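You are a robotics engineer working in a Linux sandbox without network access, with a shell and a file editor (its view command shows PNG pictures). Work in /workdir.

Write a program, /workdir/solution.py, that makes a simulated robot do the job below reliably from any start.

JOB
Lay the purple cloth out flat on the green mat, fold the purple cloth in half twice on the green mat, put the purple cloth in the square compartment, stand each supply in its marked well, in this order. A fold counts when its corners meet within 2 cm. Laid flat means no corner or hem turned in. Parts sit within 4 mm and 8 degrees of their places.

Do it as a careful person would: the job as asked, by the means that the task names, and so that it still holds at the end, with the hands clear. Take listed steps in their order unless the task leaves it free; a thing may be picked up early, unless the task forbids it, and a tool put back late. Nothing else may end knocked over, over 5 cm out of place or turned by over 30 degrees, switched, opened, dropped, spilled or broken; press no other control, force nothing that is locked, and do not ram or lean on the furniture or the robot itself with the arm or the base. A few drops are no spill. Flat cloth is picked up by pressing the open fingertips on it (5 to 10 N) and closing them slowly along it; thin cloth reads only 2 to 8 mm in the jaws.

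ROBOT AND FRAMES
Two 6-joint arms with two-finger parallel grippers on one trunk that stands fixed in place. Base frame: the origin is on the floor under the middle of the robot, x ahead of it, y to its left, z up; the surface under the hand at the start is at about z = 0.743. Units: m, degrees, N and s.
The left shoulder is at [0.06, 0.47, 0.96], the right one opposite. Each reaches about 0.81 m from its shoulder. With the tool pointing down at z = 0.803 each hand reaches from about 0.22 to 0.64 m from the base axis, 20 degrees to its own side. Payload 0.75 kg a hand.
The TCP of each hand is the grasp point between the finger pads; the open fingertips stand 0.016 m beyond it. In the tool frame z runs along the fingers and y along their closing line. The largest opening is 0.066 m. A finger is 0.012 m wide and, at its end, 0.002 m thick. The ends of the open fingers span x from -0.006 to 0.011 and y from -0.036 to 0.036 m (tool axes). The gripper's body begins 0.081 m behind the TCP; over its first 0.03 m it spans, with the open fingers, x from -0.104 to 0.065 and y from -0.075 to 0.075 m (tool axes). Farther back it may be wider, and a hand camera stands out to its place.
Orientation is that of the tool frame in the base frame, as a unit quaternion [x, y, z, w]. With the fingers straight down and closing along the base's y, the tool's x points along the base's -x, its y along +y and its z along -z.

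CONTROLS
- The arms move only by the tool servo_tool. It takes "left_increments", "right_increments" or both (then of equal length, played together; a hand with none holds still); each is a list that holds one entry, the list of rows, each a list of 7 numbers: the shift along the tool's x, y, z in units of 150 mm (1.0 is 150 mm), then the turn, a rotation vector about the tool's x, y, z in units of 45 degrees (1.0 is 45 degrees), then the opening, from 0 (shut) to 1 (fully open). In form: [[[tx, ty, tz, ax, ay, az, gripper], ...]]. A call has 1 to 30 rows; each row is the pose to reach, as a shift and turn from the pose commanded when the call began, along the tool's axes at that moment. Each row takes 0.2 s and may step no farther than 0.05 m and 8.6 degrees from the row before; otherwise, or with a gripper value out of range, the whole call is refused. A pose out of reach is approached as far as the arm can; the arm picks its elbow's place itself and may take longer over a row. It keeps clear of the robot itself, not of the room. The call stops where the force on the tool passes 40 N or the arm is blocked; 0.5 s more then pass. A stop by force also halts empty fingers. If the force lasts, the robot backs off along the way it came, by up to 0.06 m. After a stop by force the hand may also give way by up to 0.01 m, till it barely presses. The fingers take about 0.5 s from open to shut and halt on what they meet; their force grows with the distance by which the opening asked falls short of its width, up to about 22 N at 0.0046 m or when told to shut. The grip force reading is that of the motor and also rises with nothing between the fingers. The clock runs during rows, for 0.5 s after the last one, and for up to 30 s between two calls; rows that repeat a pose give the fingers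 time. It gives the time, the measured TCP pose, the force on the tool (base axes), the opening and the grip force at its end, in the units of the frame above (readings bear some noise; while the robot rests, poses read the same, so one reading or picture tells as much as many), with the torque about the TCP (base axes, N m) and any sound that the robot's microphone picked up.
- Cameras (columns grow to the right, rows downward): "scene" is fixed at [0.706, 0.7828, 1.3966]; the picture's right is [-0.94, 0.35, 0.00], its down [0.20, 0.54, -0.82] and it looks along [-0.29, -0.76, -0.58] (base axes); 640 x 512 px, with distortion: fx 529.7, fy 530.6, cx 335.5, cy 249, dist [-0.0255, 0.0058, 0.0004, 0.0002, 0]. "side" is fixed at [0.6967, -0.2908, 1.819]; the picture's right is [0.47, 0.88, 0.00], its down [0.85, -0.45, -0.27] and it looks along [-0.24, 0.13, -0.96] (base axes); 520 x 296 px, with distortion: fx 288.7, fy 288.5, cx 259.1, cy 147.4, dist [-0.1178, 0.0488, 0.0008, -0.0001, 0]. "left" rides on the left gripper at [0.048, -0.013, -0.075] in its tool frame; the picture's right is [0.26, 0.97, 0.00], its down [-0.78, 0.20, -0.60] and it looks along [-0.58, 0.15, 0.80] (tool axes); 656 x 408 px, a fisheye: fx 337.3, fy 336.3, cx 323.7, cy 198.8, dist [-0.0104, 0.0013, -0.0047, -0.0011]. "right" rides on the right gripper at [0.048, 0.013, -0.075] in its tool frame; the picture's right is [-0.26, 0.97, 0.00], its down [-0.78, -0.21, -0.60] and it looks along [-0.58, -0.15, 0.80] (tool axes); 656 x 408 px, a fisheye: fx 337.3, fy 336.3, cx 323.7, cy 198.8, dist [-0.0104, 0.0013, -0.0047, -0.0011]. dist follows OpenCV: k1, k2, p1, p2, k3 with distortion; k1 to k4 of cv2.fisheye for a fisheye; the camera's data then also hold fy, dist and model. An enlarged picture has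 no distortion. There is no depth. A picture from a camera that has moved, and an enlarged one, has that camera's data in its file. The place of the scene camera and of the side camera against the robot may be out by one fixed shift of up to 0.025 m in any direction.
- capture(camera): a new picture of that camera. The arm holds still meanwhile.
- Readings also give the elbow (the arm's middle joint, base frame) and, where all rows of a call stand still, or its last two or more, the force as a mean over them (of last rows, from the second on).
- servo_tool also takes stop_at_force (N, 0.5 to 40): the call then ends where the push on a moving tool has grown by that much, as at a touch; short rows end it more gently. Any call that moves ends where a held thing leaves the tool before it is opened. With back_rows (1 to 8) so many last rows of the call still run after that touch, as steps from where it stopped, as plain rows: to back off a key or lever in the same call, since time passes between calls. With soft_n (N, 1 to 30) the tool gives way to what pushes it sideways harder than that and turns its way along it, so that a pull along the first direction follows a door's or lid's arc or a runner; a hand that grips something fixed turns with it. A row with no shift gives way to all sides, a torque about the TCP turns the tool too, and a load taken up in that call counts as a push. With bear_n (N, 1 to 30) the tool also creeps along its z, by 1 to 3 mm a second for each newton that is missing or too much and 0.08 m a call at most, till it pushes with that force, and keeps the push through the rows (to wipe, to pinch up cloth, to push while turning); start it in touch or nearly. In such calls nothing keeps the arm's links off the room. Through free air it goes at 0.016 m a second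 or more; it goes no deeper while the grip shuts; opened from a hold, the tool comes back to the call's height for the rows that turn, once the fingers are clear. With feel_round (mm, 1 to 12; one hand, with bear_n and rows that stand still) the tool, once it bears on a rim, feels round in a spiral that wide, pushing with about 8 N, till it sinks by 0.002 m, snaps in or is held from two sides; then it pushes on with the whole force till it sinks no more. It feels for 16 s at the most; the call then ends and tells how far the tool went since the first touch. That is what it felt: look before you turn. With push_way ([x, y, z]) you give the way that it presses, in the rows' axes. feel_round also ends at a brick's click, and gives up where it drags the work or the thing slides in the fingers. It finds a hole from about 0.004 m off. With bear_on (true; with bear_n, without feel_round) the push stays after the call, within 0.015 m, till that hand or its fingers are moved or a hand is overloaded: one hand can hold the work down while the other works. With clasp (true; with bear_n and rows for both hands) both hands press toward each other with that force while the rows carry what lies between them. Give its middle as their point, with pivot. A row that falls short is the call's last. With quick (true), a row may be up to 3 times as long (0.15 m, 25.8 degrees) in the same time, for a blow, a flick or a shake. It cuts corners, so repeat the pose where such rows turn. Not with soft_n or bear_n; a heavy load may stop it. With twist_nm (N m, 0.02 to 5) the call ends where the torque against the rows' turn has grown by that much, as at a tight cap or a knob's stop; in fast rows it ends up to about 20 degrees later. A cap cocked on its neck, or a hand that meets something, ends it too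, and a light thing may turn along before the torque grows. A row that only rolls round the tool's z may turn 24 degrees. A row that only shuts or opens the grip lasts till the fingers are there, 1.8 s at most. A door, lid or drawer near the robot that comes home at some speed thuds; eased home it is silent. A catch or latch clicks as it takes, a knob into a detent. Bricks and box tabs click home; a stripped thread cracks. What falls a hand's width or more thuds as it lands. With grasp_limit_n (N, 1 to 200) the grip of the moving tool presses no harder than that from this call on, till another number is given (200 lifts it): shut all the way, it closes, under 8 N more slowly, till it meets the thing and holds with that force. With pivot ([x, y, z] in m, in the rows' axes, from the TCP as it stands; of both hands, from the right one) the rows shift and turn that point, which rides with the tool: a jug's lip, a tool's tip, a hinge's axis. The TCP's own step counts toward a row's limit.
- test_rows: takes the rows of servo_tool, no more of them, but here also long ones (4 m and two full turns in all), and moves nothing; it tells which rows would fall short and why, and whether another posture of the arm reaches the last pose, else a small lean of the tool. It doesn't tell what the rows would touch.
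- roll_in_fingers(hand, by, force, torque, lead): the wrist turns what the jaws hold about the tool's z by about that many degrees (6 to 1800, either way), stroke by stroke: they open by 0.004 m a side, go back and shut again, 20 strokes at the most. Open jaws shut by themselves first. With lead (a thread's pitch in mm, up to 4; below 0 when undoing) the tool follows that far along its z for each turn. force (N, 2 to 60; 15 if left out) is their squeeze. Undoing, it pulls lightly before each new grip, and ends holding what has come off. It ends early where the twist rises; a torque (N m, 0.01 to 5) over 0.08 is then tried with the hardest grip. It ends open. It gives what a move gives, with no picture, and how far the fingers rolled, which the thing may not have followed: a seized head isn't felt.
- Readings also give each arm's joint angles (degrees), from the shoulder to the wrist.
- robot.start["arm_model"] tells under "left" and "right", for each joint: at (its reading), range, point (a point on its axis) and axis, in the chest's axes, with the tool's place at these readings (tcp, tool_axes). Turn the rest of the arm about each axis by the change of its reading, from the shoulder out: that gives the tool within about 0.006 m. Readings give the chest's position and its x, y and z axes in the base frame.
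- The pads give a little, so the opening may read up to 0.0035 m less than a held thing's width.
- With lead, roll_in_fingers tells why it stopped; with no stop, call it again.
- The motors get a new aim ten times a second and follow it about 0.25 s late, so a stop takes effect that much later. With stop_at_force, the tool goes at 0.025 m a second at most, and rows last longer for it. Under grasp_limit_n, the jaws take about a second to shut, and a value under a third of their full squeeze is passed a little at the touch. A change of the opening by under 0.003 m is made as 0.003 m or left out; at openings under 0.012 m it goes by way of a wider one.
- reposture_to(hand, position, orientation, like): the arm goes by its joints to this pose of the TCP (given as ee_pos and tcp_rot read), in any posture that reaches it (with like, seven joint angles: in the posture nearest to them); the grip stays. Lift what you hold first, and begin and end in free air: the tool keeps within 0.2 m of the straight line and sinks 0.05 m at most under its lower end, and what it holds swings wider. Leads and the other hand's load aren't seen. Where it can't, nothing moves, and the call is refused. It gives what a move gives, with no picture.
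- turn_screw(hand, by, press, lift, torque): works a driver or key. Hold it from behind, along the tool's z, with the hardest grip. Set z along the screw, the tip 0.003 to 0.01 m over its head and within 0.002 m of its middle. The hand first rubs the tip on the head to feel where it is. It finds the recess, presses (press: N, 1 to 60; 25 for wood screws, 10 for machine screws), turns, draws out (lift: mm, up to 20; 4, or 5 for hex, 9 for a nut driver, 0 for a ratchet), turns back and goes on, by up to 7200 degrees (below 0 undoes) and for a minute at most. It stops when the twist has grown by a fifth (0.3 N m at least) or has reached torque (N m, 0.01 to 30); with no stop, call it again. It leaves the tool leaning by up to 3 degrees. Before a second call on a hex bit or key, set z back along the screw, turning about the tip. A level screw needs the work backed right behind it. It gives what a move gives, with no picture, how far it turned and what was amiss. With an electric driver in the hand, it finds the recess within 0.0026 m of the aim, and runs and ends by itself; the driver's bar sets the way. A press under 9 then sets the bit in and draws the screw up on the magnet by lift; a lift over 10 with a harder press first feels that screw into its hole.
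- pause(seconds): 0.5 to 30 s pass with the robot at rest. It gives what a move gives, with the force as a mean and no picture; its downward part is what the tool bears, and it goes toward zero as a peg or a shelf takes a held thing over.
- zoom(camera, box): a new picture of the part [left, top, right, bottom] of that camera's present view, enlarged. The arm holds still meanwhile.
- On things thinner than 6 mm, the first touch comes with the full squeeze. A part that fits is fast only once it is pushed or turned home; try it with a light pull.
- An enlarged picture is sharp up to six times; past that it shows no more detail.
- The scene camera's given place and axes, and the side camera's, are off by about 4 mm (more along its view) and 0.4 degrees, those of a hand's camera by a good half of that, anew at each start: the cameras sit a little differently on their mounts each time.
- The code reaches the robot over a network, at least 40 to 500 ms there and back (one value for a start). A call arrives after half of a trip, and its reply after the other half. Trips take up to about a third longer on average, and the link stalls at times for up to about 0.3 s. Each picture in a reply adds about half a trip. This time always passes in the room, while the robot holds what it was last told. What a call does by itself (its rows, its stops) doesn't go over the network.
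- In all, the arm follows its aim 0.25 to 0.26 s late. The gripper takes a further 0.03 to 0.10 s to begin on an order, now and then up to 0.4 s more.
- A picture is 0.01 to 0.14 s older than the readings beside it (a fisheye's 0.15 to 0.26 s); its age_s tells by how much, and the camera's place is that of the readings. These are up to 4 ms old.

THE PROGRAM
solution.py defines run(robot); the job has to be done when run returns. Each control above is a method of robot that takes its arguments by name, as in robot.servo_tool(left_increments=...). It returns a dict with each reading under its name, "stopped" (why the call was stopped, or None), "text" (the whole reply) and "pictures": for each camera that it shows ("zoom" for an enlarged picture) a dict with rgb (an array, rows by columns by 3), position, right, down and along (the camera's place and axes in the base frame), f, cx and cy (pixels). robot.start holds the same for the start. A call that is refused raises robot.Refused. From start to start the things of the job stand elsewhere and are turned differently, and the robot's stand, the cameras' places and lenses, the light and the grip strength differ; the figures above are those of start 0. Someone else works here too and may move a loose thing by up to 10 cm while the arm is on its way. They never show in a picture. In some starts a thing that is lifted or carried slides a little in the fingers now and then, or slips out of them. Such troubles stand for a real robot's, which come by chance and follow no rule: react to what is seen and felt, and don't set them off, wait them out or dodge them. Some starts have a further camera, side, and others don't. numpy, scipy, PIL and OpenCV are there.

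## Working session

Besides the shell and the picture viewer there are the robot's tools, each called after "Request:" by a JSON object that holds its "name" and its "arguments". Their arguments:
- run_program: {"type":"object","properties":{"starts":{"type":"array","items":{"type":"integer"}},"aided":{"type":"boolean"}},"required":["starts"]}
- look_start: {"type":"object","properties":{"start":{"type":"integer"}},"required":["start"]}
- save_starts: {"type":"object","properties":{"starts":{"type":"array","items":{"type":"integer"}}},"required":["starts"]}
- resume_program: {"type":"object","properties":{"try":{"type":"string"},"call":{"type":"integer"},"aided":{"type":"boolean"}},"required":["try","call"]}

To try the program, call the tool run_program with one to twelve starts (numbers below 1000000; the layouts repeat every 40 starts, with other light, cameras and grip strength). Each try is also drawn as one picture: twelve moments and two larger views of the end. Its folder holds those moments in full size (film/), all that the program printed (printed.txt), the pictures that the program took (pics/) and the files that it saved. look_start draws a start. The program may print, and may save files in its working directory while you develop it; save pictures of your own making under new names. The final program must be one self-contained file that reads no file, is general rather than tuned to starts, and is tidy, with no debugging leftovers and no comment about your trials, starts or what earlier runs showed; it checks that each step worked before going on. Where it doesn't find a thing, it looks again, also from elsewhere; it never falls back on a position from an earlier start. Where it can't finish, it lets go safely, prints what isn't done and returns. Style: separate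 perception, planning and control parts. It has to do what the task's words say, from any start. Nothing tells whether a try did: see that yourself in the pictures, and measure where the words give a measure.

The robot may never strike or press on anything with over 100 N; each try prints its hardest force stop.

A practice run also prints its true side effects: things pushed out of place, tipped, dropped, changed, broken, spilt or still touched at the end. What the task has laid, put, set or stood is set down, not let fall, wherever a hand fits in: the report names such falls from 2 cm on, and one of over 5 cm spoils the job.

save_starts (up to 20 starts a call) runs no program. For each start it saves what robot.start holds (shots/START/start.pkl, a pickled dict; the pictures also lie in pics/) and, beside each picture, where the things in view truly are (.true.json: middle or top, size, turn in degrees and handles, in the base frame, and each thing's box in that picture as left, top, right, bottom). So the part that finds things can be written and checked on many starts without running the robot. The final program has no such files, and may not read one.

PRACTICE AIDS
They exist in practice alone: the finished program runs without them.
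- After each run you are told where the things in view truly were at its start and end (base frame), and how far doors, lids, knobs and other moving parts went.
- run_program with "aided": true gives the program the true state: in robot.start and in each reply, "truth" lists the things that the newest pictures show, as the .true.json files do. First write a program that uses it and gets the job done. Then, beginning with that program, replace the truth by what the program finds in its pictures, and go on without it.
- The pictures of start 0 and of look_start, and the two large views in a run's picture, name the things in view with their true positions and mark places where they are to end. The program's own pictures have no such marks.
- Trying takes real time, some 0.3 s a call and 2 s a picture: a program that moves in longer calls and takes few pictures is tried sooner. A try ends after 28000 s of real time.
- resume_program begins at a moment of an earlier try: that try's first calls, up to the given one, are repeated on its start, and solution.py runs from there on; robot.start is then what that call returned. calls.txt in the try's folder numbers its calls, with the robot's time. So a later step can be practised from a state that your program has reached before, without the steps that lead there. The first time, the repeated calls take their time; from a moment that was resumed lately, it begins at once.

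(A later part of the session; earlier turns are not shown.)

```bash
cd /workdir/dev; cat src/60_rig* 
```

```text
# ======================================================================================
# Control: motion and cameras
# ======================================================================================

ROW_SHIFT = 0.049
ROW_TURN = math.radians(8.4)
CALL_ROWS = 30
EMPTY_GAP = 0.0007
LARGEST_SHORTFALL = 0.07
JOINT_FRICTION = np.radians([0.15, 0.0, 0.5, 0.25, 0.3, 0.3])
FRICTION_PER_METRE = np.radians([0.0, 2.6, 0.0, 0.0, 0.0, 0.0])
JOINT_DROOP = np.radians([0.0, 0.45, 0.0, 0.0, 0.0, 0.0])
DROOP_PER_METRE = np.radians([0.0, -2.7, 0.0, 0.0, 0.0, 0.0])
JOINT_STIFFNESS = np.array([150.0, 500.0, 420.0, 40.0, 80.0, 40.0])
USUAL_POSTURE = [0.0, 0.0, 0.0, 90.0, 0.0, 80.0, 0.0]


class Rig:
    """Moves the fingertips to true poses in the table frame and takes corrected pictures.

    The table frame is the base frame, turned about the mat's middle to lie square with the mat.
    """

    def __init__(self, robot):
        self.robot = robot
        self.state = robot.start
        self.fixed = [c for c in ("scene", "side") if c in robot.start["pictures"]]
        self.gain = {}
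        self.camera_fix = {c: np.eye(4) for c in self.fixed}
        self.opening = {h: float(np.clip(self.state[h + "_opening"], 0, FULL_OPENING)) for h in HANDS}
        self.droop = {h: JOINT_DROOP.copy() for h in HANDS}
        self.adrift = set()
        self.set_frame(np.eye(4))
        self.command = {h: self.base_reading(h) for h in HANDS}

    def set_frame(self, frame):
        self.frame = frame
        start = self.robot.start
        chest = frame @ pose(start["chest position"], np.array(start["chest axes"]).T)
        self.arms = {h: Arm(start["arm_model"][h], chest) for h in HANDS}

    # ---- readings

    def base_reading(self, hand):
        return pose(self.state[hand + "_ee_pos"], Rotation.from_quat(self.state[hand + "_tcp_rot"]).as_matrix())

    def reading(self, hand):
        return self.frame @ self.base_reading(hand)

    def tips(self, hand):
        return self.arms[hand].tips_at(self.reading(hand))

    def place(self, hand):
        return self.tips(hand)[:3, 3]

    def gap(self, hand):
        return self.state[hand + "_opening"]

    def force(self, hand):
        return self.frame[:3, :3] @ self.state.get(hand + "_mean force", self.state[hand + "_force"])

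    # ---- motion

    def pause(self, seconds=0.5):
        self.state = self.robot.pause(seconds=seconds)

    def commands_for(self, hand, path, rest):
        """Base-frame commands that lead the joints by their friction and droop along a fingertip path."""
        arm, before, commands = self.arms[hand], self.reading(hand), []
        for tips in path:
            aim = arm.reading_for(tips)
            jacobian, lever = arm.jacobian(aim), length((aim[:3, 3] - arm.shoulder)[:2])
            friction = JOINT_FRICTION + FRICTION_PER_METRE * lever
            droop = self.droop[hand] + DROOP_PER_METRE * lever
            travel = np.linalg.lstsq(jacobian, twist_between(before, aim), rcond=0.01)[0]
            commands.append(nudge(jacobian @ (friction * np.tanh(2 * travel / friction) + droop), aim[:3, 3]) @ aim)
            before = aim
        if rest:
            commands += [commands[-1], nudge(jacobian @ droop, before[:3, 3]) @ before]
        return [np.linalg.inv(self.frame) @ c for c in commands]

    def split(self, rows):
        """Rows of (command, opening) by hand, divided so that each step is within the limits."""
        steps, before = [], self.command
        for row in rows:
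            moves = {h: twist_between(before[h], command) for h, (command, _) in row.items()}
            parts = int(max(max(length(m[:3]) / ROW_SHIFT, length(m[3:]) / ROW_TURN) for m in moves.values())) + 1
            steps += [{h: (nudge(moves[h] * part / parts, before[h][:3, 3]) @ before[h], row[h][1]) for h in row}
                      for part in range(1, parts + 1)]
            before = {h: row[h][0] for h in row}
        return steps

    def send(self, commands, opening, **options):
        """Play base-frame commands with an opening, or one a row. A slip or a slight shortfall does not end them."""
        widths = {h: np.atleast_1d(self.opening[h] if opening is None else opening) for h in commands}
        rows = [{h: (command, widths[h][min(k, len(widths[h]) - 1)]) for h, command in zip(commands, row)}
                for k, row in enumerate(zip(*commands.values()))]
        while rows:
            rows, increments = self.split(rows), {}
            for h in commands:
                origin, listed = np.linalg.inv(self.command[h]), []
                for row in rows[:CALL_ROWS]:
                    self.command[h], self.opening[h] = row[h]
                    step = origin @ self.command[h]
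                    listed.append([*(step[:3, 3] / 0.15), *(np.degrees(turn_vector(step[:3, :3])) / 45),
                                   np.clip(self.opening[h] / FULL_OPENING, 0, 1)])
                increments[h + "_increments"] = [np.array(listed).tolist()]
            self.state = self.robot.servo_tool(**increments, **options)
            rows = rows[self.rows_played(commands):]

    def rows_played(self, hands):
        """How many rows of the last call are done with; raises Setback if the arms met an obstacle."""
        text = self.state["text"]
        ended = re.search(r"(?:stopped in|as far as the arm can:) row (\d+)", text)
        if not ended and not self.state["stopped"]:
            return CALL_ROWS
        self.command.update({h: self.base_reading(h) for h in hands})
        self.adrift.update(hands)
        if self.state["stopped"]:
            if not ended or "held thing left" not in text:
                raise Setback("an arm met an obstacle")
            return max(int(ended.group(1)) - 1, 1)
        if max(map(float, re.findall(r"short by ([\d.]+) m", text)), default=0.0) > LARGEST_SHORTFALL:
            raise Setback("a place is out of reach")
        return int(ended.group(1))

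    def reposture(self, hand, tips):
        """Go by the joints to a pose in free air; after that the commanded pose is known exactly."""
        command = self.commands_for(hand, [tips], True)[-1]
        try:
            self.state = self.robot.reposture_to(hand=hand, position=command[:3, 3].tolist(), like=USUAL_POSTURE,
                                                 orientation=Rotation.from_matrix(command[:3, :3]).as_quat().tolist())
        except self.robot.Refused:
            return
        self.command[hand] = self.base_reading(hand) if self.state["stopped"] else command
        self.adrift.discard(hand)

    def follow(self, paths, opening=None, rest=False, **options):
        """Play fingertip paths of equal length, one pose a row. With `rest` the arms end without drift."""
        self.send({h: self.commands_for(h, path, rest) for h, path in paths.items()}, opening, **options)

    def route(self, stops, pace=0.045):
        """Paths through each hand's list of poses, the hands passing their n-th poses together."""
        paths = {h: [self.tips(h)] for h in stops}
        for leg in zip(*stops.values()):
            moves = [twist_between(paths[h][-1], t) for h, t in zip(stops, leg)]
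            count = int(max(max(length(m[:3]) / pace, length(m[3:]) / (0.92 * ROW_TURN)) for m in moves)) + 1
            for h, t in zip(stops, leg):
                paths[h] += self.arms[h].straight_way(paths[h][-1], t, count)
        return {h: path[1:] for h, path in paths.items()}

    def go(self, stops, opening=None, pace=0.045, rest=False, **options):
        """Move through free air; coming to rest also teaches how far the joints droop."""
        self.follow(self.route(stops, pace), opening, rest, **options)
        if rest and not self.state["stopped"] and "out of reach" not in self.state["text"]:
            for h, poses in stops.items():
                self.droop[h] += 0.7 * np.clip(self.joint_error(h, poses[-1]), -0.04, 0.04)

    def joint_error(self, hand, tips):
        aim = self.arms[hand].reading_for(tips)
        return np.linalg.lstsq(self.arms[hand].jacobian(aim), twist_between(self.reading(hand), aim), rcond=0.01)[0]

    def settle(self, goals, tolerance, tries=3):
        """Correct the hands' poses until their fingertips are within the tolerance."""
        for _ in range(tries):
            if all(length(self.place(h) - t[:3, 3]) < tolerance for h, t in goals.items()):
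                break
            self.go({h: [t] for h, t in goals.items()}, rest=True)

    def work(self, twists, opening=None, **options):
        """Play twists about the fingertips from the present commands, one a row, as for pressing or gripping."""
        back = np.linalg.inv(self.frame)
        self.send({h: [back @ nudge(twist, self.place(h)) @ self.frame @ self.command[h] for twist in rows]
                   for h, rows in twists.items()}, opening, **options)

    def push(self, shifts, opening=None, **options):
        """Play a shift, or one a row, from the present commands."""
        self.work({h: np.pad(np.atleast_2d(rows), ((0, 0), (0, 3))) for h, rows in shifts.items()}, opening, **options)

    def grip(self, hands, opening, **options):
        self.push({h: np.zeros((np.size(opening), 3)) for h in hands}, opening, **options)

    def give(self, hand, force):
        """The shift of the command that makes the soft joints exert this force at the fingertips."""
        lever = self.arms[hand].jacobian(self.reading(hand))[:3]
        return lever @ (lever.T @ force / JOINT_STIFFNESS)

    # ---- pictures

    def develop(self, camera, picture):
        view = View(picture, self.frame)
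        fix = self.camera_fix[camera] if camera in self.fixed else self.arms[camera].correction(self.reading(camera))
        view.pose = fix @ view.nominal
        if self.gain.get(camera) is None:
            self.gain[camera] = colour_gain(view)
        if self.gain[camera] is not None:
            view.rgb = view.rgb * self.gain[camera]
        return view

    def first_view(self, camera):
        return self.develop(camera, self.robot.start["pictures"][camera])

    def look(self, camera):
        return self.develop(camera, self.robot.capture(camera=camera)["pictures"][camera])

    def look_at(self, camera, points):
        """A fixed camera's picture, enlarged to the part that holds the points."""
        whole = self.first_view(camera)
        pixels = whole.project(points)
        low = np.clip(pixels.min(0), 0, whole.size - 40)
        high = np.clip(pixels.max(0), low + 40, whole.size)
        box = [int(v) for v in (*low, *high)]
        return self.develop(camera, self.robot.zoom(camera=camera, box=box)["pictures"]["zoom"])


def holding(rig, hands):
    return all(rig.opening[h] == 0.0 and rig.gap(h) > EMPTY_GAP for h in hands)


def parking_pose(rig, hand):
    arm = rig.arms[hand]
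    return pose(at_height(arm.shoulder + 0.30 * heading(8 * SIDE[hand]), MAT_Z + 0.26), tool_axes())


def park(rig, hands=HANDS):
    """Raise the hands and swing them out of the fixed cameras' view of the mat."""
    stops = {}
    for h in hands:
        raised = at_height(rig.place(h), max(rig.place(h)[2], MAT_Z + 0.13))
        yaw, lean = yaw_and_lean(rig.tips(h)[:3, :3])
        stops[h] = [rig.arms[h].reaching(raised, yaw, length(lean)), parking_pose(rig, h)]
    if stops:
        rig.go(stops)
    for h in rig.adrift.intersection(hands):
        rig.reposture(h, parking_pose(rig, h))


def retreat(rig, mat):
    """After a setback: set down on the mat whatever the hands still hold, let go and park them."""
    full = [h for h in HANDS if holding(rig, [h])]
    for h in set(HANDS).difference(full):
        park(rig, [h])
    if full:
        stops = {}
        for h in full:
            here, yaw = rig.place(h), yaw_and_lean(rig.tips(h)[:3, :3])[0]
            there = mat + [-0.05, 0.1 * SIDE[h], 0.03]
            if (np.abs(here - mat)[:2] < MAT_HALF - 0.03).all():
                there[:2] = here[:2]
            high = max(here[2], MAT_Z + 0.09)
            stops[h] = [rig.arms[h].reaching(p, yaw) for p in (at_height(here, high), at_height(there, high), there)]
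        holds = [reachable(rig.arms, dict(zip(full, poses))) for poses in zip(*stops.values())]
        rig.go({h: [hold[h] for hold in holds] for h in full}, pace=0.03)
        rig.grip(full, max(rig.gap(h) for h in full) + 0.02)
        park(rig, full)
```

```bash
cd /workdir/dev; cat src/75_cloth_moves* src/77_cloth_steps*
```

```text
# ======================================================================================
# Control: handling the cloth
# ======================================================================================

PRESS_FORCE = 10.0
GATHERED_GAP = 0.008
TAUT_FORCE = 3.5
FINGER_STEP = {1: 0.00045, 2: 0.0013, 4: 0.002}


def survey(rig, centre, half=MAT_HALF + 0.04, hands=HANDS, z=MAT_Z + 0.002):
    """The cloth's silhouette round a place; without the overhead camera the hands' cameras help out."""
    views = [rig.look_at(camera, at_height(box_corners(centre, half), MAT_Z)) for camera in rig.fixed]
    if "side" not in rig.fixed:
        aside = 0.16 + 0.10 * (len(hands) - 1)
        rig.go({h: [rig.arms[h].reaching(centre + [-0.03, aside * SIDE[h], 0.36], -90 * SIDE[h])] for h in hands},
               opening=FULL_OPENING, rest=True)
        views += [rig.look(h) for h in hands]
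    shape = Silhouette(views, centre, z=z)
    if not shape.found:
        raise Setback("the purple cloth was not found")
    return shape


def travel(rig, holds, **options):
    """Pass through a list of holds in free air."""
    holds = [reachable(rig.arms, hold) for hold in holds]
    rig.go({h: [hold[h] for hold in holds] for h in holds[0]}, **options)


def touch(rig, hold, force):
    """Come to rest just above the poses, then press the fingertips on the table."""
    rig.settle(reachable(rig.arms, moved(hold, UP * 0.012)), 0.002, 2)
    rig.follow({h: [shifted(t, UP * 0.004), shifted(t, rig.give(h, -UP * force * 0.7))] for h, t in hold.items()})
    say("  first force", [rig.force(h).round(1) for h in hold])  #D
    for _ in range(4):
        excess = {h: rig.force(h)[2] - force for h in hold}
        shifts = {h: rig.give(h, UP * np.clip(0.8 * f, -7, 5)) for h, f in excess.items() if not -1.5 < f < 7}
        if not shifts:
            break
        rig.push(shifts)
    say("  force", err(rig, hold), [rig.force(h).round(1) for h in hold], "level", [round(float(rig.tips(h)[2, 1]) * 57.3, 1) for h in hold])  #D


def stroke(rig, courses, widths):
    """Move the jaws through the widths while the pressing hands go through the matching poses."""
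    rig.work({h: [twist_between(poses[0], t) for t in poses[1:]] for h, poses in courses.items()}, widths[1:])


def nip_edge(rig, nips, shape):
    """Check the cloth's edge from close by and nip it; gives the hold, or None if the cloth is no longer there."""
    widths = np.linspace(max(nip.bite for nip in nips.values()) + 0.008, GATHERED_GAP, 7)
    hover = {h: astride(nip, widths[0], FINGER_STEP[nip.layers]) for h, nip in nips.items()}
    travel(rig, [moved(hover, UP * 0.09), moved(hover, UP * 0.035)], opening=widths[0], rest=True)
    aimed = {}
    for h, nip in nips.items():
        view = rig.look(h)
        if not shape.agrees_with(view, nip.tips[:3, 3]):
            say("RES DISAGREE", h)  #D
            return None
        offset = edge_offset(view, nip.tips[:3, 3] + UP * 0.002 * nip.layers, nip.way)
        say("  edge", h, offset and mm(offset))  #D
        aimed[h] = nip._replace(tips=shifted(nip.tips, nip.way * np.clip(offset or 0.0, -0.015, 0.015 / nip.layers ** 3)))
    courses = {h: [astride(nip, w, FINGER_STEP[nip.layers]) for w in widths] for h, nip in aimed.items()}
    touch(rig, {h: poses[0] for h, poses in courses.items()}, PRESS_FORCE)
    stroke(rig, courses, widths)
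    rig.push({h: [nip.way * 0.003 + rig.give(h, UP * PRESS_FORCE * ease) for ease in (0.3, 0.5, 0.7, 1.0)]
              for h, nip in nips.items()}, [GATHERED_GAP, 0.0])
    return closed(aimed)


def release(rig, hold, outward):
    """Open the jaws with the inner fingers nearly still, then rise outward, which tips the flaps over."""
    rig.grip(hold, 0.009)
    course = ((0.005, 0.0), (0.010, 0.0), (0.015, 0.001), (0.021, 0.005), (0.028, 0.014), (0.034, 0.045))
    holds = [reachable(rig.arms, {h: shifted(t, outward[h] * out - t[:3, 2] * up) for h, t in hold.items()})
             for out, up in course]
    rig.follow({h: [step[h] for step in holds] for h in hold}, [0.018, 0.027, 0.034])


def let_go(rig, hold, outward, opening=0.026):
    """Open the jaws while moving on just above the table, so that the flaps in them are laid outward."""
    holds = [reachable(rig.arms, moved(hold, outward * d)) for d in (0.004, 0.008, 0.013, 0.022, 0.036)]
    rig.follow({h: [step[h] for step in holds] for h in hold}, np.array([0.3, 0.6, 1.0]) * opening)


def put_back(rig, hold, nips):
    """Give up a hold where it was taken."""
    back = {h: shifted(t, UP * 0.007 - nips[h].way * 0.004) for h, t in hold.items()}
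    travel(rig, [back], pace=0.02)
    release(rig, back, {h: -nips[h].way for h in hold})


def pick_up(rig, nips, shape, least_gap=EMPTY_GAP):
    """A hold with cloth in every hand, which is lifted a little; or else None, with the hands parked."""
    hold = nips and nip_edge(rig, nips, shape)
    if not hold:
        park(rig)
        return None
    travel(rig, [moved(hold, UP * 0.04)], opening=0.0, pace=0.014)
    nipped(rig, nips)  #D
    if all(rig.gap(h) > least_gap for h in hold):
        return hold
    put_back(rig, hold, nips)
    park(rig)
    return None


def sweep(rig, spots, beyond=0.012):
    """Pin the cloth inside each spot with one fingertip and stroke it flat with the other."""
    for nips in sweep_turns(rig.arms, spots):
        widths = np.linspace(0.003, min(max(nip.bite for nip in nips.values()) + beyond, 0.064), 8)
        rises = np.minimum(widths / 20, 0.001)
        courses = {h: [shifted(astride(nip, w, -rise), UP * rise / 2) for w, rise in zip(widths, rises)]
                   for h, nip in nips.items()}
        first, last = ({h: poses[k] for h, poses in courses.items()} for k in (0, -1))
        travel(rig, [moved(first, UP * 0.08), moved(first, UP * 0.012)], opening=widths[0], rest=True)
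        touch(rig, first, 7.0)
        stroke(rig, courses, widths)
        park(rig, list(nips))


def tension(rig):
    line = unit(rig.place("left") - rig.place("right"))
    return line @ (rig.force("right") - rig.force("left")) / 2


def stretch(rig, hold, widest=0.36):
    """Draw the hands apart until the cloth between them is just taut; gives the width gained."""
    extra = 0.0
    while tension(rig) < TAUT_FORCE and length(line_of(hold)) + extra < widest and holding(rig, hold):
        extra += 0.016
        travel(rig, [widened(hold, extra)])
    say("RES  taut", round(length(line_of(hold)) + extra, 3), round(tension(rig), 1), [rig.gap(h) for h in hold])  #D
    return min(extra - np.clip(0.002 * (tension(rig) - 1.5), 0.0, 0.02), widest - length(line_of(hold)))


def trail(rig, hand, mat):
    """Let the cloth hang from one hand, then draw it along the mat so that its lowest corner trails."""
    arm, side = rig.arms[hand], SIDE[hand]
    near, far = max(mat[0] - 0.17, 0.27), min(mat[0] + 0.19, 0.63)
    places = [at_height(rig.place(hand), max(rig.place(hand)[2] - MAT_Z, 0.10)), at_height(mat, 0.46),
              [near, mat[1] - 0.02 - 0.17 * side, 0.48], [near + 0.05, mat[1] + 0.02 * side, 0.32],
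              [far - 0.02, mat[1] + 0.18 * side, 0.035], [far, mat[1] + 0.19 * side, 0.008]]
    poses = [arm.reaching(np.add(place, UP * MAT_Z), -50 * side) for place in places]
    rig.go({hand: poses})
    let_go(rig, {hand: poses[-1]}, heading(35 * side))
    park(rig)


def spread(rig, hold, yaws, mat, aside):
    """Let the cloth hang taut between the hands and draw it down on the mat toward the robot."""
    drop, way = CLOTH_SIDE - FLAP, heading(180.0)
    last = work_centre(mat) + [FLAP - CLOTH_SIDE / 2, aside, 0.006]
    run = min(drop + 0.11, FARTHEST_HANG - last[0])
    start, first = middle_of(hold) + UP * 0.08, last - way * run + UP * (drop + 0.04)
    extra = max(0.23 - length(line_of(hold)), 0.0)
    rise = [widened(squared_up(rig.arms, hold, yaws, start + share * (first - start) + UP * lift, share), share * extra)
            for share, lift in ((0.5, 0.12), (1.0, 0.0))]
    travel(rig, [moved(hold, UP * 0.08)] + rise)
    end = moved(widened(rise[-1], stretch(rig, rise[-1])), last - first)
    travel(rig, draping(end, way, drop, run))
    say("laid", err(rig, end), round(tension(rig), 1), [rig.gap(h) for h in hold])  #D
    let_go(rig, end, way)
    park(rig)


def iron(rig, shape, centre):
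    """Press on two corners with shut fingers and drag the open cloth to a place, which also smooths it."""
    corners, inset = shape.quadrangle(), 0.02
    away = -1.0 if shape.centre[0] > centre[0] - 0.002 else 1.0
    starts = {}
    for h, (own, opposite, other) in zip(HANDS, ((0, 3, 1), (1, 2, 0)) if away < 0 else ((3, 0, 2), (2, 1, 3))):
        inward = unit(corners[opposite] - corners[own])
        edge = shape.entry(corners[own] + inset * unit(corners[other] - corners[own]), inward)
        starts[h] = at_height(edge + 0.012 * inward, MAT_Z)
    x = np.mean([start[0] for start in starts.values()])
    x += away * max(away * (centre[0] - x) + CLOTH_SIDE / 2 - 0.01, 0.018)
    width = max(length(starts["left"] - starts["right"]) + 0.002, CLOTH_SIDE - 2 * inset + 0.008)
    shifts = {h: np.array([x, centre[1] + SIDE[h] * width / 2, MAT_Z]) - starts[h] for h in HANDS}
    hold = {}
    for h, arm in rig.arms.items():
        for back in np.arange(0.0, 0.2, 0.005):
            place = starts[h] + shifts[h] + [-away * back, 0.0, 0.0]
            tips = arm.reaching(place, None if away > 0 else -10 * SIDE[h])
            hold[h] = shifted(tips, -shifts[h])
            if length(tips[:3, 3] - place) < 0.001:
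                break
    hold = reachable(rig.arms, hold)
    travel(rig, [moved(hold, UP * 0.08), moved(hold, UP * 0.012)], opening=0.0, rest=True)
    touch(rig, hold, 5.0)
    rig.push({h: np.outer(np.linspace(0, 1, 7)[1:], shifts[h]) for h in HANDS})
    park(rig)


def slide(rig, shape, goal, swing):
    """Press on the folded cloth with the right hand's open fingers and slide it to a place, turning it."""
    arm, start = rig.arms["right"], at_height(shape.centre, MAT_Z + 0.003)
    farther = max(start, at_height(goal, start[2]), key=lambda point: length(point - arm.shoulder))
    hold = {"right": pose(start, arm.reaching(farther)[:3, :3])}
    travel(rig, [moved(hold, UP * 0.08), moved(hold, UP * 0.02)], opening=0.06, rest=True)
    touch(rig, hold, 7.0)
    twist = np.append(at_height(goal, start[2]) - start, UP * math.radians(swing))
    rig.work({"right": np.outer(np.linspace(0, 1, 11)[1:], twist)})
    say("  slid", rig.force("right"), mm(rig.place("right") - at_height(goal, MAT_Z)))  #D
    park(rig, ["right"])


def aim_landing(rig, end, way, z, reach, cornered):
    """The end poses of a fold and its way, corrected by the edge and the corners that the hands see ahead."""
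    views, line = {h: rig.look(h) for h in HANDS}, unit(line_of(end))
    ahead = {h: edge_offset(views[h], at_height(end[h][:3, 3] + way * FLAP - SIDE[h] * line * reach / 2, z), -way, reach)
             for h in HANDS}
    seen = [a for a in ahead.values() if a is not None] or [0.0]
    goal = {h: shifted(t, -way * (seen[0] if ahead[h] is None else ahead[h])) for h, t in widened(end, -reach).items()}
    corners = {h: corner_near(views[h], at_height(end[h][:3, 3] + way * FLAP, z), way + SIDE[h] * line, reach + 0.02)
               for h in cornered}
    aside = [(c - end[h][:3, 3]) @ line - SIDE[h] * CORNER_INSET for h, c in corners.items() if c is not None]
    say("RES look", {h[0]: a and mm(a) for h, a in ahead.items()}, mm(aside), "corner err", [c is not None and mm(min(c - true_corners(), key=lambda v: length(v * [1, 1, 3]))) for c in corners.values()])  #D
    swing = wrap(bearing(line_of(goal)) - bearing(line))
    return placed(end, middle_of(goal) + line * np.mean(aside or 0.0), swing), heading(bearing(way) + swing)


def fold_over(rig, hold, way, hem, cornered, layers):
    """Drag the far end of the held cloth to `hem`, then carry the held end over along `way` and lay it there.

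    `cornered` names the hands that hold the cloth beside its corners.
    """
    sense = np.sign(np.cross(UP, way) @ line_of(hold))
    end = placed(hold, hem - way * FLAP, wrap(bearing(way) + 90 * sense - bearing(line_of(hold))))
    stages = [moved(hold, UP * 0.07), moved(end, UP * 0.18 - way * 0.2)]
    for back, up, reach in ((0.135, 0.135, 0.06), (0.065, 0.085, 0.04), (0.028, 0.04, 0.024)):
        travel(rig, stages + [moved(end, UP * up - way * back)], pace=0.025, rest=True)
        if not holding(rig, hold):
            raise Setback("the cloth slipped from the fingers")
        stages, (end, way) = [], aim_landing(rig, end, way, MAT_Z + 0.002 * layers, reach, cornered)
    end = moved(end, UP * (0.005 + 0.003 * layers))
    travel(rig, [moved(end, UP * 0.012 - way * 0.006), end], pace=0.02, rest=True)
    stacked(rig, "laid %s" % err(rig, end), way, True)  #D
    release(rig, end, dict.fromkeys(HANDS, way))
    stacked(rig, "released", way)  #D
    park(rig, [h for h in HANDS if h not in cornered])
    sweep(rig, [(at_height(end[h][:3, 3] + way * FLAP, MAT_Z + 0.001 * layers), -way, SWEEP_BITE) for h in cornered])
    stacked(rig, "swept", way)  #D


def drag_into(rig, hold, compartment, flap):
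    """Draw the folded cloth by its crease over the compartment's wall and lay it on the floor."""
    tips, way = hold["right"], -compartment[:3, 1]
    end = compartment[:3, 3] + way * (CLOTH_SIDE / 4 - flap)
    end += compartment[:3, 0] * VARIANT["aside"]  #D
    wall = end - way * (COMPARTMENT_HALF + CLOTH_SIDE / 4 - flap)
    places = [at_height(wall - way * 0.03, RIM_Z + 0.016), at_height(wall + way * 0.03, RIM_Z + 0.016),
              end - way * 0.06 + UP * 0.016, end + UP * 0.01]
    holds = [{"right": pose(place, tips[:3, :3])} for place in places]
    travel(rig, holds, pace=0.02, rest=True)
    stacked(rig, "dragged", way)  #D
    release(rig, holds[-1], {"right": way})
    sweep(rig, [(end + way * flap, -way, flap + 0.03)], beyond=-0.008)
# ======================================================================================
# Control: the cloth's steps of the job
# ======================================================================================


def fetch_heap(rig, mat, bite):
    """Bring the cloth from beside the mat onto it."""
    centre = mat + [0.08, 0.35, 0.0]
    shape = survey(rig, centre, 0.24, ["left"], MAT_Z)
    angles = shape.angles(0.02)
    for index in sorted(shape.tips(), key=lambda k: angles[k] / 2000 + 0.3 * shape.outline[k, 1]
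                        - length(shape.outline[k] - shape.centre)):
        nips = single_nip(rig.arms, shape, index, bite, ["left"], TABLE_Z)
        if nips:
            break
    draw(shape, closed(nips), "heap")  #D
    if not pick_up(rig, nips, shape):
        return False
    rig.go({"left": [rig.arms["left"].reaching(at_height(shape.centre + [0.02, -0.05], MAT_Z + 0.44))]})
    trail(rig, "left", mat)
    return True


def smooth_out(rig, shape, mat):
    """Sweep and drag the open cloth in turn until it lies flat; gives its last silhouette."""
    for count in range(5):
        draw(shape, {}, "smooth%d" % count, [s[0] for s in rough_spots(shape, (0, 1) if count == 0 else ())])  #D
        if count % 2:
            iron(rig, shape, work_centre(mat))
        else:
            sweep(rig, rough_spots(shape, (0, 1) if count == 0 else ()))
        worst, shape = np.max(shape.faults()), survey(rig, mat)
        say("RES   smoothed", count, mm(shape.faults()), mm(shape.sides()), "open", SPY.truth["purple cloth"]["lies_open"], mm(SPY.truth["purple cloth"]["top_z"] - MAT_Z), mm(true_corners()[:, 2] - MAT_Z))  #D
        if is_flat(shape, mat, 0.0005 * count) or (count == 2 and np.max(shape.faults()) > max(worst - 0.002, 0.011)):
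            break
    return shape


def lay_flat(rig, mat):
    last_move, last_area, misses = "trail", 0.0, 0
    for count in range(14):
        shape = survey(rig, mat)
        report("RES %d after %s: area %.2f" % (count, last_move, shape.area / CLOTH_SIDE ** 2))  #D
        if shape.area > 0.8 * CLOTH_SIDE ** 2: say("RES   faults", mm(shape.faults()), mm(shape.sides()))  #D
        if is_open(shape) and not misses:
            shape = smooth_out(rig, shape, mat)
            if is_flat(shape, mat, 0.002):
                draw(shape, {}, "flat")  #D
                return shape
        bite = NIP_BITE + 0.008 * (misses // 2 % 3)
        plans = ((move, spots, double_nip(rig.arms, shape, spots, bite))
                 for move, spots in unfolding_moves(shape, last_move, last_area, bite - 0.004)[misses // 2:])
        move, spots, (nips, yaws) = next((plan for plan in plans if plan[2]), ("trail", None, (None, None)))
        nips = nips or next(filter(None, (single_nip(rig.arms, shape, k, bite) for k in farthest_pair(shape))), None)
        draw(shape, closed(nips), move)  #D
        hold = pick_up(rig, nips, shape)
        if not hold:
            misses += 1
            continue
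        last_move, last_area, misses = move, shape.area, 0
        if yaws:
            overhang = abs(max(spots, key=lambda spot: shape.along(*spot)[1])[1])
            spread(rig, hold, yaws, mat, 0.0 if move == "hem" else -0.012 - 0.4 * overhang)
        else:
            trail(rig, *hold, mat)
    raise Setback("the cloth could not be laid flat")


def first_fold(rig, shape, mat):
    """Fold the near hem over to the far one; gives the new silhouette."""
    way = heading(FIRST_FOLD_BEARING)
    hem = np.array([max(0.425, mat[0] - 0.05), mat[1] + 0.016, MAT_Z]) + way * CLOTH_SIDE / 4
    for _ in range(5):
        corners = shape.quadrangle()
        if corners[:2, 0].min() < NEAREST_NIP:
            iron(rig, shape, np.array([NEAREST_NIP + CLOTH_SIDE / 2 + 0.012, shape.centre[1]]))
        else:
            hold = pick_up(rig, best_pair(rig.arms, [end_options(rig.arms["left"], corners, 0, 1),
                                                     end_options(rig.arms["right"], corners, 1, 0)]), shape)
            if hold:
                fold_over(rig, hold, way, hem, HANDS, 1)
                return survey(rig, mat)
        shape = survey(rig, mat)
    raise Setback("the cloth's hem could not be picked up")


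def second_fold(rig, shape, mat):
    """Fold the right end over to the left one; gives the new silhouette."""
    for _ in range(5):
        corners = shape.quadrangle()
        nips = second_fold_nips(rig.arms, corners)
        hold = pick_up(rig, nips, shape)
        if hold and both_layers(rig, hold, nips):
            way = unit(at_height(corners[0] + corners[3] - corners[1] - corners[2], 0.0))
            end = at_height((corners[0] + corners[3]) / 2, MAT_Z)
            fold_over(rig, hold, way, end - way * (end[1] - mat[1] - 0.005) / way[1], {"right": CORNER_INSET}, 2)
            return survey(rig, mat)
        if hold:
            put_back(rig, hold, nips)
        shape = survey(rig, mat)
    raise Setback("both layers of the cloth could not be picked up")


def stow_cloth(rig, shape, mat):
    """Slide the folded cloth in front of the compartment and draw it in; gives its silhouette there."""
    for _ in range(6):
        compartment = survey_case(rig, mat) @ pose(COMPARTMENT)
        before = np.clip(carry(compartment, [0.0, 0.255, 0.0])[:2], mat[:2] - MAT_HALF + 0.1, mat[:2] + MAT_HALF - 0.1)
        corners = shape.quadrangle()
        swing = turn_between(corners, compartment)
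        if abs(swing) > 5 or (np.abs(shape.centre - before) > [0.012, 0.025]).any():
            slide(rig, shape, before, swing)
            stacked(rig, "slid", heading(-90.0))  #D
        else:
            bite = VARIANT["bite"]
            options = end_options(rig.arms["right"], corners, 1, 2, shape.sides()[1] / 2 + VARIANT["aside"], bite=bite, layers=4)
            hold = pick_up(rig, {"right": options[0][1]}, shape)
            if hold:
                drag_into(rig, hold, compartment, bite - 0.004)
                return survey(rig, compartment[:3, 3], 0.16, ["right"])
        shape = survey(rig, mat)
    raise Setback("the folded cloth could not be picked up")
```

```bash
cd /workdir/dev; cat harness.py common.py e21.py e22.py build.sh off.py res.sh lg.sh
```

```text
# ---------------- development harness (not part of the final program)
import os, pickle, time, traceback
np.set_printoptions(suppress=True, precision=4, linewidth=200)
_T0 = time.time()
def say(*a):
    with open("log.txt", "a") as f: print("[#%d %.0fs r%.0f]" % (SPY.n, SPY.time, time.time() - _T0), *a, file=f)
class Spy:
    def __init__(self, robot):
        self.robot = robot; self.start = dict(robot.start); self.Refused = robot.Refused; self.n = 0; self.time = 0; self.truth = {}; self.entries = []; self.mat = None
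        self.note("start", {}, robot.start)
    def note(self, name, kw, r):
        for t in r.get("truth", []): self.truth[t["name"]] = t
        self.time = r.get("time", self.time)
        self.entries.append((self.n, name, kw, {k: v for k, v in r.items() if k != "pictures"}))
    def __getattr__(self, name):
        def call(**kw):
            if time.time() - _T0 > globals().get("DEADLINE", 2400): raise TimeoutError("practice time limit")
            r = getattr(self.robot, name)(**kw); self.n += 1; self.note(name, kw, r)
            extra = [l for l in r["text"].split("\n") if l and not l.startswith(("time", "left_", "right_", "chest", "stops so", "taken")) and "joints allow" not in l and " times;" not in l]
            if extra: say("REPLY", name, extra)
            return r
        return call
_develop = Rig.develop
def _keep(self, camera, picture):
    view = _develop(self, camera, picture)
    if not any(picture is p for p in self.robot.start["pictures"].values()):
        os.makedirs("v", exist_ok=True); view.tag = "%03d_%s" % (SPY.n, camera)
        pickle.dump(dict(picture=picture, pose=view.pose, gain=self.gain[camera], truth=dict(SPY.truth), frame=self.frame, mat=getattr(SPY, "mat", None), tips={h: self.tips(h) for h in HANDS}, gap={h: self.gap(h) for h in HANDS}), open("v/%s.pkl" % view.tag, "wb"))
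    return view
Rig.develop = _keep
def start_number():
    import re; return int(re.findall(r"start(\d+)", os.getcwd())[-1])
def checkpoint(rig, name, **extra):
    d = {k: v for k, v in rig.__dict__.items() if k not in ("robot", "arms", "state")}
    pickle.dump(dict(rig=d, arms={h: a.__dict__ for h, a in rig.arms.items()}, state={k: v for k, v in rig.state.items() if k != "pictures"}, start=SPY.start, n=SPY.n, mat=SPY.mat, truth=SPY.truth, extra=extra), open("ck_%s.pkl" % name, "wb"))
    say("CHECKPOINT", name)
def restore(path):
    c = pickle.load(open(path, "rb")); SPY.start = c["start"]; SPY.n = c["n"]; SPY.mat = c["mat"]; SPY.truth = {**c["truth"], **SPY.truth}
    rig = Rig(SPY); rig.__dict__.update(c["rig"]); rig.state = c["state"]
    for h in HANDS: rig.arms[h].__dict__.update(c["arms"][h])
    return rig, c["mat"], c["extra"]
def true(points):
    return np.array(points) - np.array(SPY.truth["green mat"]["top"]) + SPY.mat
def true_corners():
    return true(SPY.truth["purple cloth"]["own_corners"])
def report(tag):
    if "purple cloth" in SPY.truth: say(tag, "open", SPY.truth["purple cloth"]["lies_open"], "corners(mm, mat)", ((true_corners() - SPY.mat) * 1000).round().astype(int).tolist())
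_main = globals().get("run")
def run(robot):
    global SPY
    SPY = Spy(robot)
    try: (globals().get("experiment") or _main)(SPY)
    except Exception: say(traceback.format_exc()); print(traceback.format_exc().strip().split("\n")[-1][:200])
    finally: say("END"); pickle.dump(SPY.entries, open("log.pkl", "wb"))
def err(rig, goals):
    return {h[0]: ((rig.place(h) - t[:3, 3]) * 1000).round(1).tolist() for h, t in goals.items()}
_sil = Silhouette.__init__
def _sil_keep(self, views, *a, **k):
    _sil(self, views, *a, **k); self.views = views
Silhouette.__init__ = _sil_keep
def draw(shape, hold, name, marks=()):
    g = Grid(shape.grid.xy.mean((0, 1)), min(0.25, shape.grid.xy.shape[0] * shape.grid.step / 2), 0.001); v = max(shape.views, key=lambda v: -v.pose[2, 2])
    im = np.ascontiguousarray(np.clip(v.from_above(v.rgb, at_height(g.xy, MAT_Z + 0.002)) * 1.2, 0, 255).astype(np.uint8)[..., ::-1])
    P = lambda p: tuple(int(round(x)) for x in g.cell(p))
    if shape.found:
        for p in shape.outline[::2]: cv2.circle(im, P(p), 0, (255, 255, 255))
    for h, t in hold.items(): cv2.line(im, P(t[:3, 3] - t[:3, 1] * 0.016), P(t[:3, 3] + t[:3, 1] * 0.016), (0, 255, 255) if h == "left" else (255, 255, 0), 3)
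    for p in marks: cv2.drawMarker(im, P(p), (0, 255, 0), 0, 8)
    if "purple cloth" in SPY.truth:
        for k, c in enumerate(true_corners()): cv2.circle(im, P(c), 4, (0, 0, 255) if k % 2 else (0, 160, 255), 2)
    cv2.imwrite("d_%03d_%s.png" % (SPY.n, name), im)
def snapshot(rig, mat, name):
    report(name)
    v = rig.look_at("scene", np.vstack([at_height(box_corners(mat, 0.2), MAT_Z), [rig.place(h) for h in HANDS]]))
    cv2.imwrite("d_%03d_%s.png" % (SPY.n, name), np.clip(v.rgb[..., ::-1] * 1.2, 0, 255).astype(np.uint8))
def resume():
    import glob
    for f in sorted(glob.glob("/workdir/runs/*/log.pkl"), reverse=True):
        cks = glob.glob(f[:-7] + "ck_*.pkl")
        if not cks or "start%d/" % start_number() not in f and "start%d_" % start_number() not in f: continue
        for n, _, _, r in pickle.load(open(f, "rb")):
            if "left_ee_pos" in r and abs(r["time"] - SPY.start["time"]) < 2.0 and length(np.array(r["left_ee_pos"]) - SPY.start["left_ee_pos"]) < 0.002:
                say("RESUME", f); now = SPY.start; rig, mat, _ = restore(cks[0]); rig.state = now; SPY.n = 0
                for h in HANDS: rig.opening[h] = float(np.clip(now[h + "_opening"], 0, 0.066)); rig.reposture(h, parking_pose(rig, h))
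                checkpoint(rig, "resumed"); return rig, mat
    raise Exception("no checkpoint for %s in %s" % (SPY.start["time"], os.getcwd()))
def keep(view, name):
    cv2.imwrite("d_%03d_%s.png" % (SPY.n, name), np.clip(view.rgb[..., ::-1] * 1.3, 0, 255).astype(np.uint8))
def closeup(rig, p, name, half=0.05, camera="scene"):
    keep(rig.look_at(camera, np.asarray(p) + np.array(list(itertools.product((-half, half), repeat=3)))), name)
def mm(v): return (np.asarray(v) * 1000).round().astype(int).tolist()
TN = dict(zip(SUPPLIES, ("small glue pot", "blue pin tube", "red ribbon roll", "gold thread bobbin", "small foam ball")))
VARIANT = {}
def true_centre(s): return true(SPY.truth[TN[s]]["centre"]) if TN[s] in SPY.truth else np.zeros(3)
def true_tilt(s): return SPY.truth.get(TN[s], {}).get("tilt")
def true_case():
    t = SPY.truth.get("square compartment", dict(top=[0, 0, 0], yaw=0)); yaw = t["yaw"]; yaw = wrap(yaw, 90.0)
    return pose(at_height(true(t["top"]), RIM_Z), turn(UP * math.radians(yaw))) @ pose([-0.153, 0, 0])
def case_error(case): return mm((case - true_case())[:2, 3]) + [round(bearing(case[:3, 0]) - bearing(true_case()[:3, 0]), 1)]
def seat_error(s): return mm(true_centre(s) - well_of(true_case(), s) - UP * (s.height / 2 - WELL_DEPTH))
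def spread_of(cs): return mm(length(cs[:, None] - cs).max())
def between(rig, h, name):
    v = rig.look(h); cv2.imwrite("d_%03d_%s.png" % (SPY.n, name), np.clip(v.rgb[:240, 170:490, ::-1] * 1.3, 0, 255).astype(np.uint8)); return v
def nipped(rig, nips):
    if max(n.layers for n in nips.values()) > 1: between(rig, "right", "nip%d" % nips["right"].layers)
    say("RES nipped", [(h[0], round(rig.gap(h) * 1000, 1), mm(n.bite), round(tilt_of(n.tips[:3, 2]))) + ((mm((true_corners()[length(true_corners() - rig.place(h)).argsort()[:2]] - rig.place(h)) @ np.array([np.cross(n.way, UP), n.way, UP]).T),) if n.layers == 2 and h == "right" else ()) for h, n in nips.items()])
def stacked(rig, tag, way, held=False):
    rig.robot.capture(camera=rig.fixed[-1]); cs = true_corners(); A = np.array([way, np.cross(UP, way), UP]).T
    if spread_of(cs) > 200:
        p = min(([(0, 1), (2, 3)], [(0, 3), (1, 2)]), key=lambda p: sum(length(cs[a] - cs[b]) for a, b in p)); top = VARIANT["near"]
        say("RES", tag[:8], [mm(np.append(((cs[a] - cs[b]) * (1 if a in top else -1) @ A)[:2], (cs[[a, b] if a in top else [b, a], 2] - MAT_Z))) for a, b in sorted(p, key=lambda k: -cs[k[0], 1])])
    else: say("RES", tag[:8], spread_of(cs), mm((cs[VARIANT["order"]] - at_height(cs.mean(0), MAT_Z)) @ A))
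def note_flat():
    cs = true_corners(); d = cs - cs.mean(0); k = lambda sx, sy: int((d[:, 0] * sx + d[:, 1] * sy).argmax())
    VARIANT["near"] = (k(-1, 1), k(-1, -1)); VARIANT["order"] = [k(1, 1), k(-1, 1), k(-1, -1), k(1, -1)]
def both_layers(rig, hold, nips): return np.sort(true_corners()[:, 2])[2] - rig.place("right")[2] > -0.006
DEADLINE = 3300
def experiment(robot):
    n = start_number(); VARIANT.update(curl_inset=0.02, bite=(0.026, 0.036)[n % 2], aside=(0.0, 0.03)[n // 2 % 2], lean=(0.0, 18.0)[n // 4 % 2])
    rig = Rig(robot); park(rig); SPY.mat = mat = locate_mat(rig); calibrate_arms(rig, mat); park(rig); checkpoint(rig, "cal"); say("RES", VARIANT)
    for bite in (0.022, 0.03, 0.038, 0.03):
        if fetch_heap(rig, mat, bite): break
    for attempt in range(2):
        try:
            shape = lay_flat(rig, mat); note_flat(); checkpoint(rig, "flat")
            shape = first_fold(rig, shape, mat); draw(shape, {}, "F1"); checkpoint(rig, "F1"); say("RES fold1", mm(shape.sides()))
            shape = second_fold(rig, shape, mat); draw(shape, {}, "F2"); checkpoint(rig, "F2"); say("RES fold2", mm(shape.sides()))
            shape = stow_cloth(rig, shape, mat); draw(shape, {}, "box"); stacked(rig, "boxed", heading(-90.0)); checkpoint(rig, "box")
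            break
        except Setback as why:
            say("RES SETBACK", why); retreat(rig, mat)
    else: return
    case, waiting, stances = survey_case(rig, mat), list(SUPPLIES), {}
    for _ in range(8):
        if not waiting: break
        stances = stances or survey_supplies(rig, mat, waiting)
        if not stances: break
        supply = min(stances, key=lambda s: length(stances[s].centre - handover_place(mat))); stance = stances.pop(supply)
        try: case = stow_supply(rig, supply, stance, stances, case, waiting, mat); waiting.remove(supply)
        except Setback as why:
            say("RES SETBACK", why); retreat(rig, mat); stances = {}
    say("RES END", [s.name for s in waiting])
DEADLINE = 600
def experiment(robot):
    rig, mat = resume(); shape = survey(rig, mat); note_flat()
    shape = first_fold(rig, shape, mat); draw(shape, {}, "F1"); say("RES fold1", mm(shape.sides()), mm(shape.quadrangle())); checkpoint(rig, "F1")
#!/bin/bash
# build.sh [experiment.py] : development build with harness;  build.sh final : plain program
cd /workdir/dev
python3 - "$@" <<'P'
import sys,glob
s="\n\n\n".join(open(f).read().strip("\n") for f in sorted(glob.glob('src/*.py')))+"\n"
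open('lib.py','w').write(s+"\ndef say(*a): print(*a)\ndef report(*a): pass\n")
if sys.argv[1:]==['final']:
    s="".join(l for l in s.splitlines(True) if not l.rstrip().endswith('#D'))
else:
    s+=open('harness.py').read()+"".join(open(f).read() for f in sys.argv[1:])
compile(s,'solution.py','exec'); open('../solution.py','w').write(s)
P
"""Offline helpers."""
import pickle,glob,sys,cv2,numpy as np
from lib import *
from vm import vm
np.set_printoptions(suppress=True,precision=4,linewidth=200)
def load(f):
    d=pickle.load(open(f,'rb')); v=View(d['picture'],d['frame']); v.pose=d['pose']
    if d['gain'] is not None: v.rgb=v.rgb*d['gain']
    v.d=d; v.mat=d['mat']; v.name=f.split('runs/')[-1].replace('.pkl','').replace('/v/',' ').replace('_start',':'); return v
def tru(v,p): return np.array(p)-np.array(v.d['truth']['green mat']['top'])+v.mat
def corners(v): return tru(v,v.d['truth']['purple cloth']['own_corners'])
def bgr(im): return np.ascontiguousarray(np.clip(im,0,255).astype(np.uint8)[...,::-1])
def above(v,g,z=MAT_Z): return bgr(v.from_above(v.rgb,at_height(g.xy,z)))
def files(p): return sorted(glob.glob('/workdir/runs/'+p))
#!/bin/bash
# res.sh RUN REGEX [width]
for d in $(ls -d /workdir/runs/$1_start* | sort -V); do grep -E "$2" $d/log.txt | sed -E "s/^\[#([0-9]+) [^]]*\] (RES )?/${d##*start}:\1 /; s/, /,/g; s/ +/ /g"; done | cut -c1-${3:-170}
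#!/bin/bash
# lg.sh RUN START FROM TO
awk -v a=$3 -v b=$4 '{n=substr($1,3)+0} n>=a && n<=b' /workdir/runs/$1_start$2*/log.txt 2>/dev/null >/dev/null
awk -v a=$3 -v b=$4 '{n=substr($1,3)+0} n>=a && n<=b' $(ls -d /workdir/runs/$1_start$2 /workdir/runs/$1_start$2_* 2>/dev/null | head -1)/log.txt | sed -E 's/ r[0-9]+\]/]/; s/\(the readings are from after the stop\)//; s/; the commanded pose is now the measured one//; s/the force on the tool passed its limit at/F/; s/REPLY servo_tool//; s/corners\(mm, mat\)//' | cut -c1-${5:-170}
```

```bash
cd /workdir; ls runs | tail -20; tail -5 runs/030_start10/calls.txt; tail -3 runs/031_start13/calls.txt; ls runs/030_start10 runs/030_start10/film; cd dev; ./res.sh 029 "nipped|both|BOTH" 150 | head -90
```

```text
027_start7
027_start9
028_start0
028_start4
028_start5
028_start9
029_start0
029_start1
029_start10
029_start13
029_start15
029_start2
029_start3
029_start4
029_start5
029_start6
029_start8
029_start9
030_start10
031_start13
110 176.1 s servo_tool
111 180.3 s servo_tool
112 180.5 s capture
113 181.0 s zoom
114 181.3 s zoom
116 184.4 s capture
117 184.7 s zoom
118 185.0 s zoom
runs/030_start10:
calls.txt
ck_F1.pkl
ck_resumed.pkl
d_044_F1.png
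film
film.png
log.pkl
log.txt
pics
printed.txt
solution.py
v

runs/030_start10/film:
00_0s.png
01_15s.png
02_33s.png
03_45s.png
04_60s.png
05_77s.png
06_89s.png
07_110s.png
08_125s.png
09_143s.png
10_171s.png
11_182s.png
0:32 nipped [('l',0.0,22,0)]
0:49 nipped [('l',2.6,30,0)]
0:67 nipped [('l',1.9,27,34),('r',8.3,21,0)]
0:86 nipped [('l',1.8,21,0)]
0:103 nipped [('r',1.9,21,0)]
0:119 nipped [('r',2.4,21,0)]
0:136 nipped [('l',0.0,21,9),('r',2.3,21,19)]
0:153 nipped [('l',2.2,29,10),('r',2.2,29,18)]
0:173 nipped [('l',1.8,21,0),('r',1.8,27,30)]
0:193 nipped [('l',2.0,21,2),('r',2.0,25,38)]
0:228 nipped [('r',2.0,19,23)]
0:245 nipped [('l',1.9,19,0),('r',1.8,19,0)]
0:281 nipped [('l',2.5,25,38),('r',1.8,21,0,[[14,0,8],[11,1,13]])]
0:337 nipped [('r',2.5,26,0)]
1:32 nipped [('l',2.0,22,0)]
1:51 nipped [('l',1.6,22,8),('r',1.8,25,0)]
1:69 nipped [('l',2.2,21,0),('r',1.6,22,25)]
1:88 nipped [('l',1.8,21,0),('r',1.8,21,20)]
1:151 nipped [('l',0.0,21,10),('r',2.0,21,14)]
1:170 nipped [('l',2.3,29,11),('r',1.8,29,15)]
1:216 nipped [('r',1.4,19,5)]
1:234 nipped [('l',1.6,19,2),('r',1.6,19,0)]
1:269 nipped [('l',2.0,25,35),('r',2.2,21,0,[[12,-1,0],[19,-10,-30]])]
1:287 nipped [('l',2.5,25,35),('r',2.7,21,0,[[16,-2,10],[5,-1,26]])]
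2:30 nipped [('l',1.8,22,0)]
2:48 nipped [('l',1.8,22,34),('r',2.2,21,0)]
2:66 nipped [('l',1.8,21,0),('r',2.0,25,31)]
2:160 nipped [('l',0.0,27,3),('r',0.0,21,3)]
2:179 nipped [('l',1.8,29,0),('r',1.8,29,4)]
2:244 nipped [('l',2.0,21,16),('r',1.2,21,20)]
2:290 nipped [('r',0.0,19,8)]
2:306 nipped [('r',1.0,19,8)]
2:322 nipped [('l',1.8,19,0),('r',1.6,19,0)]
2:357 nipped [('l',1.6,22,35),('r',1.6,21,0,[[15,0,11],[8,-28,-33]])]
2:377 nipped [('l',2.4,25,34),('r',2.4,21,0,[[6,0,11],[18,1,13]])]
2:432 nipped [('r',7.8,26,0)]
3:33 nipped [('l',1.8,22,0)]
3:53 nipped [('l',2.3,22,28),('r',0.0,21,0)]
3:72 nipped [('l',2.3,29,26),('r',2.3,29,0)]
3:90 nipped [('l',0.0,21,0),('r',2.3,25,15)]
3:108 nipped [('l',1.8,29,0),('r',3.9,29,12)]
3:179 nipped [('l',2.3,21,16),('r',0.0,21,0)]
3:198 nipped [('l',2.3,29,20),('r',2.3,29,5)]
3:271 nipped [('l',1.8,21,22),('r',11.3,21,16)]
3:371 nipped [('l',2.1,21,23),('r',0.0,21,2)]
3:388 nipped [('l',2.1,29,22),('r',2.3,29,8)]
3:507 nipped [('l',1.6,21,16),('r',0.0,22,3)]
3:527 nipped [('l',2.3,31,32),('r',2.5,29,19)]
3:592 nipped [('l',1.8,21,24),('r',0.0,21,15)]
3:609 nipped [('l',1.8,29,24),('r',1.8,29,18)]
3:680 nipped [('l',1.8,21,17),('r',0.7,21,9)]
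3:776 nipped [('l',1.2,21,0),('r',2.5,21,0)]
3:843 nipped [('l',1.8,21,14),('r',1.8,21,9)]
4:32 nipped [('l',1.8,22,0)]
4:50 nipped [('l',2.2,27,40),('r',1.7,21,0)]
4:71 nipped [('l',1.8,27,32),('r',0.0,21,0)]
4:90 nipped [('l',2.3,29,0),('r',2.3,38,28)]
4:109 nipped [('l',1.8,21,2),('r',0.0,21,0)]
4:128 nipped [('l',1.9,29,4),('r',2.2,29,5)]
4:174 nipped [('r',0.0,19,12)]
4:191 nipped [('r',1.7,19,12)]
4:208 nipped [('l',2.2,19,0),('r',1.4,19,0)]
4:244 nipped [('l',1.9,22,32),('r',1.6,21,0,[[18,-1,1],[16,-11,-27]])]
4:263 nipped [('l',1.9,27,34),('r',1.7,21,0,[[18,-1,13],[19,-19,-30]])]
4:281 nipped [('l',2.2,27,34),('r',1.7,21,0,[[18,0,16],[18,-15,-31]])]
4:293 SETBACK both layers of the cloth could not be picked up
4:308 nipped [('l',1.7,21,0),('r',1.4,21,0)]
4:336 nipped [('r',0.0,19,7)]
4:353 nipped [('r',1.9,19,8)]
4:369 nipped [('l',2.2,19,0),('r',1.7,19,0)]
4:405 nipped [('l',1.8,22,32),('r',1.8,21,0,[[13,1,14],[15,-22,-39]])]
4:424 nipped [('l',2.5,25,35),('r',1.9,21,0,[[16,0,11],[10,-28,-30]])]
4:443 nipped [('l',2.3,25,33),('r',2.4,21,0,[[13,-1,10],[14,1,14]])]
4:502 nipped [('r',3.4,26,0)]
5:33 nipped [('l',2.2,22,0)]
5:53 nipped [('l',0.0,21,12),('r',0.0,21,0)]
5:72 nipped [('l',0.0,29,9),('r',2.2,29,0)]
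5:89 nipped [('l',2.9,37,0),('r',2.2,38,10)]
5:109 nipped [('l',1.9,21,14),('r',2.2,22,14)]
5:147 nipped [('r',1.6,19,5)]
5:165 nipped [('l',0.0,19,0),('r',1.9,19,0)]
5:182 nipped [('l',1.9,19,0),('r',1.9,19,0)]
5:219 nipped [('l',0.0,27,38),('r',1.9,21,0,[[8,-2,0],[23,-20,-25]])]
5:238 nipped [('l',2.2,27,38),('r',1.9,21,0,[[7,-1,0],[21,-29,-37]])]
5:257 nipped [('l',2.6,27,38),('r',1.9,21,0,[[5,-2,1],[17,-22,-30]])]
5:269 SETBACK both layers of the cloth could not be picked up
5:286 nipped [('l',2.6,21,0),('r',2.9,21,0)]
5:306 nipped [('l',1.9,21,0),('r',1.6,21,0)]
5:325 nipped [('l',2.2,22,28),('r',1.6,21,0)]
5:372 nipped [('r',1.9,19,9)]
```

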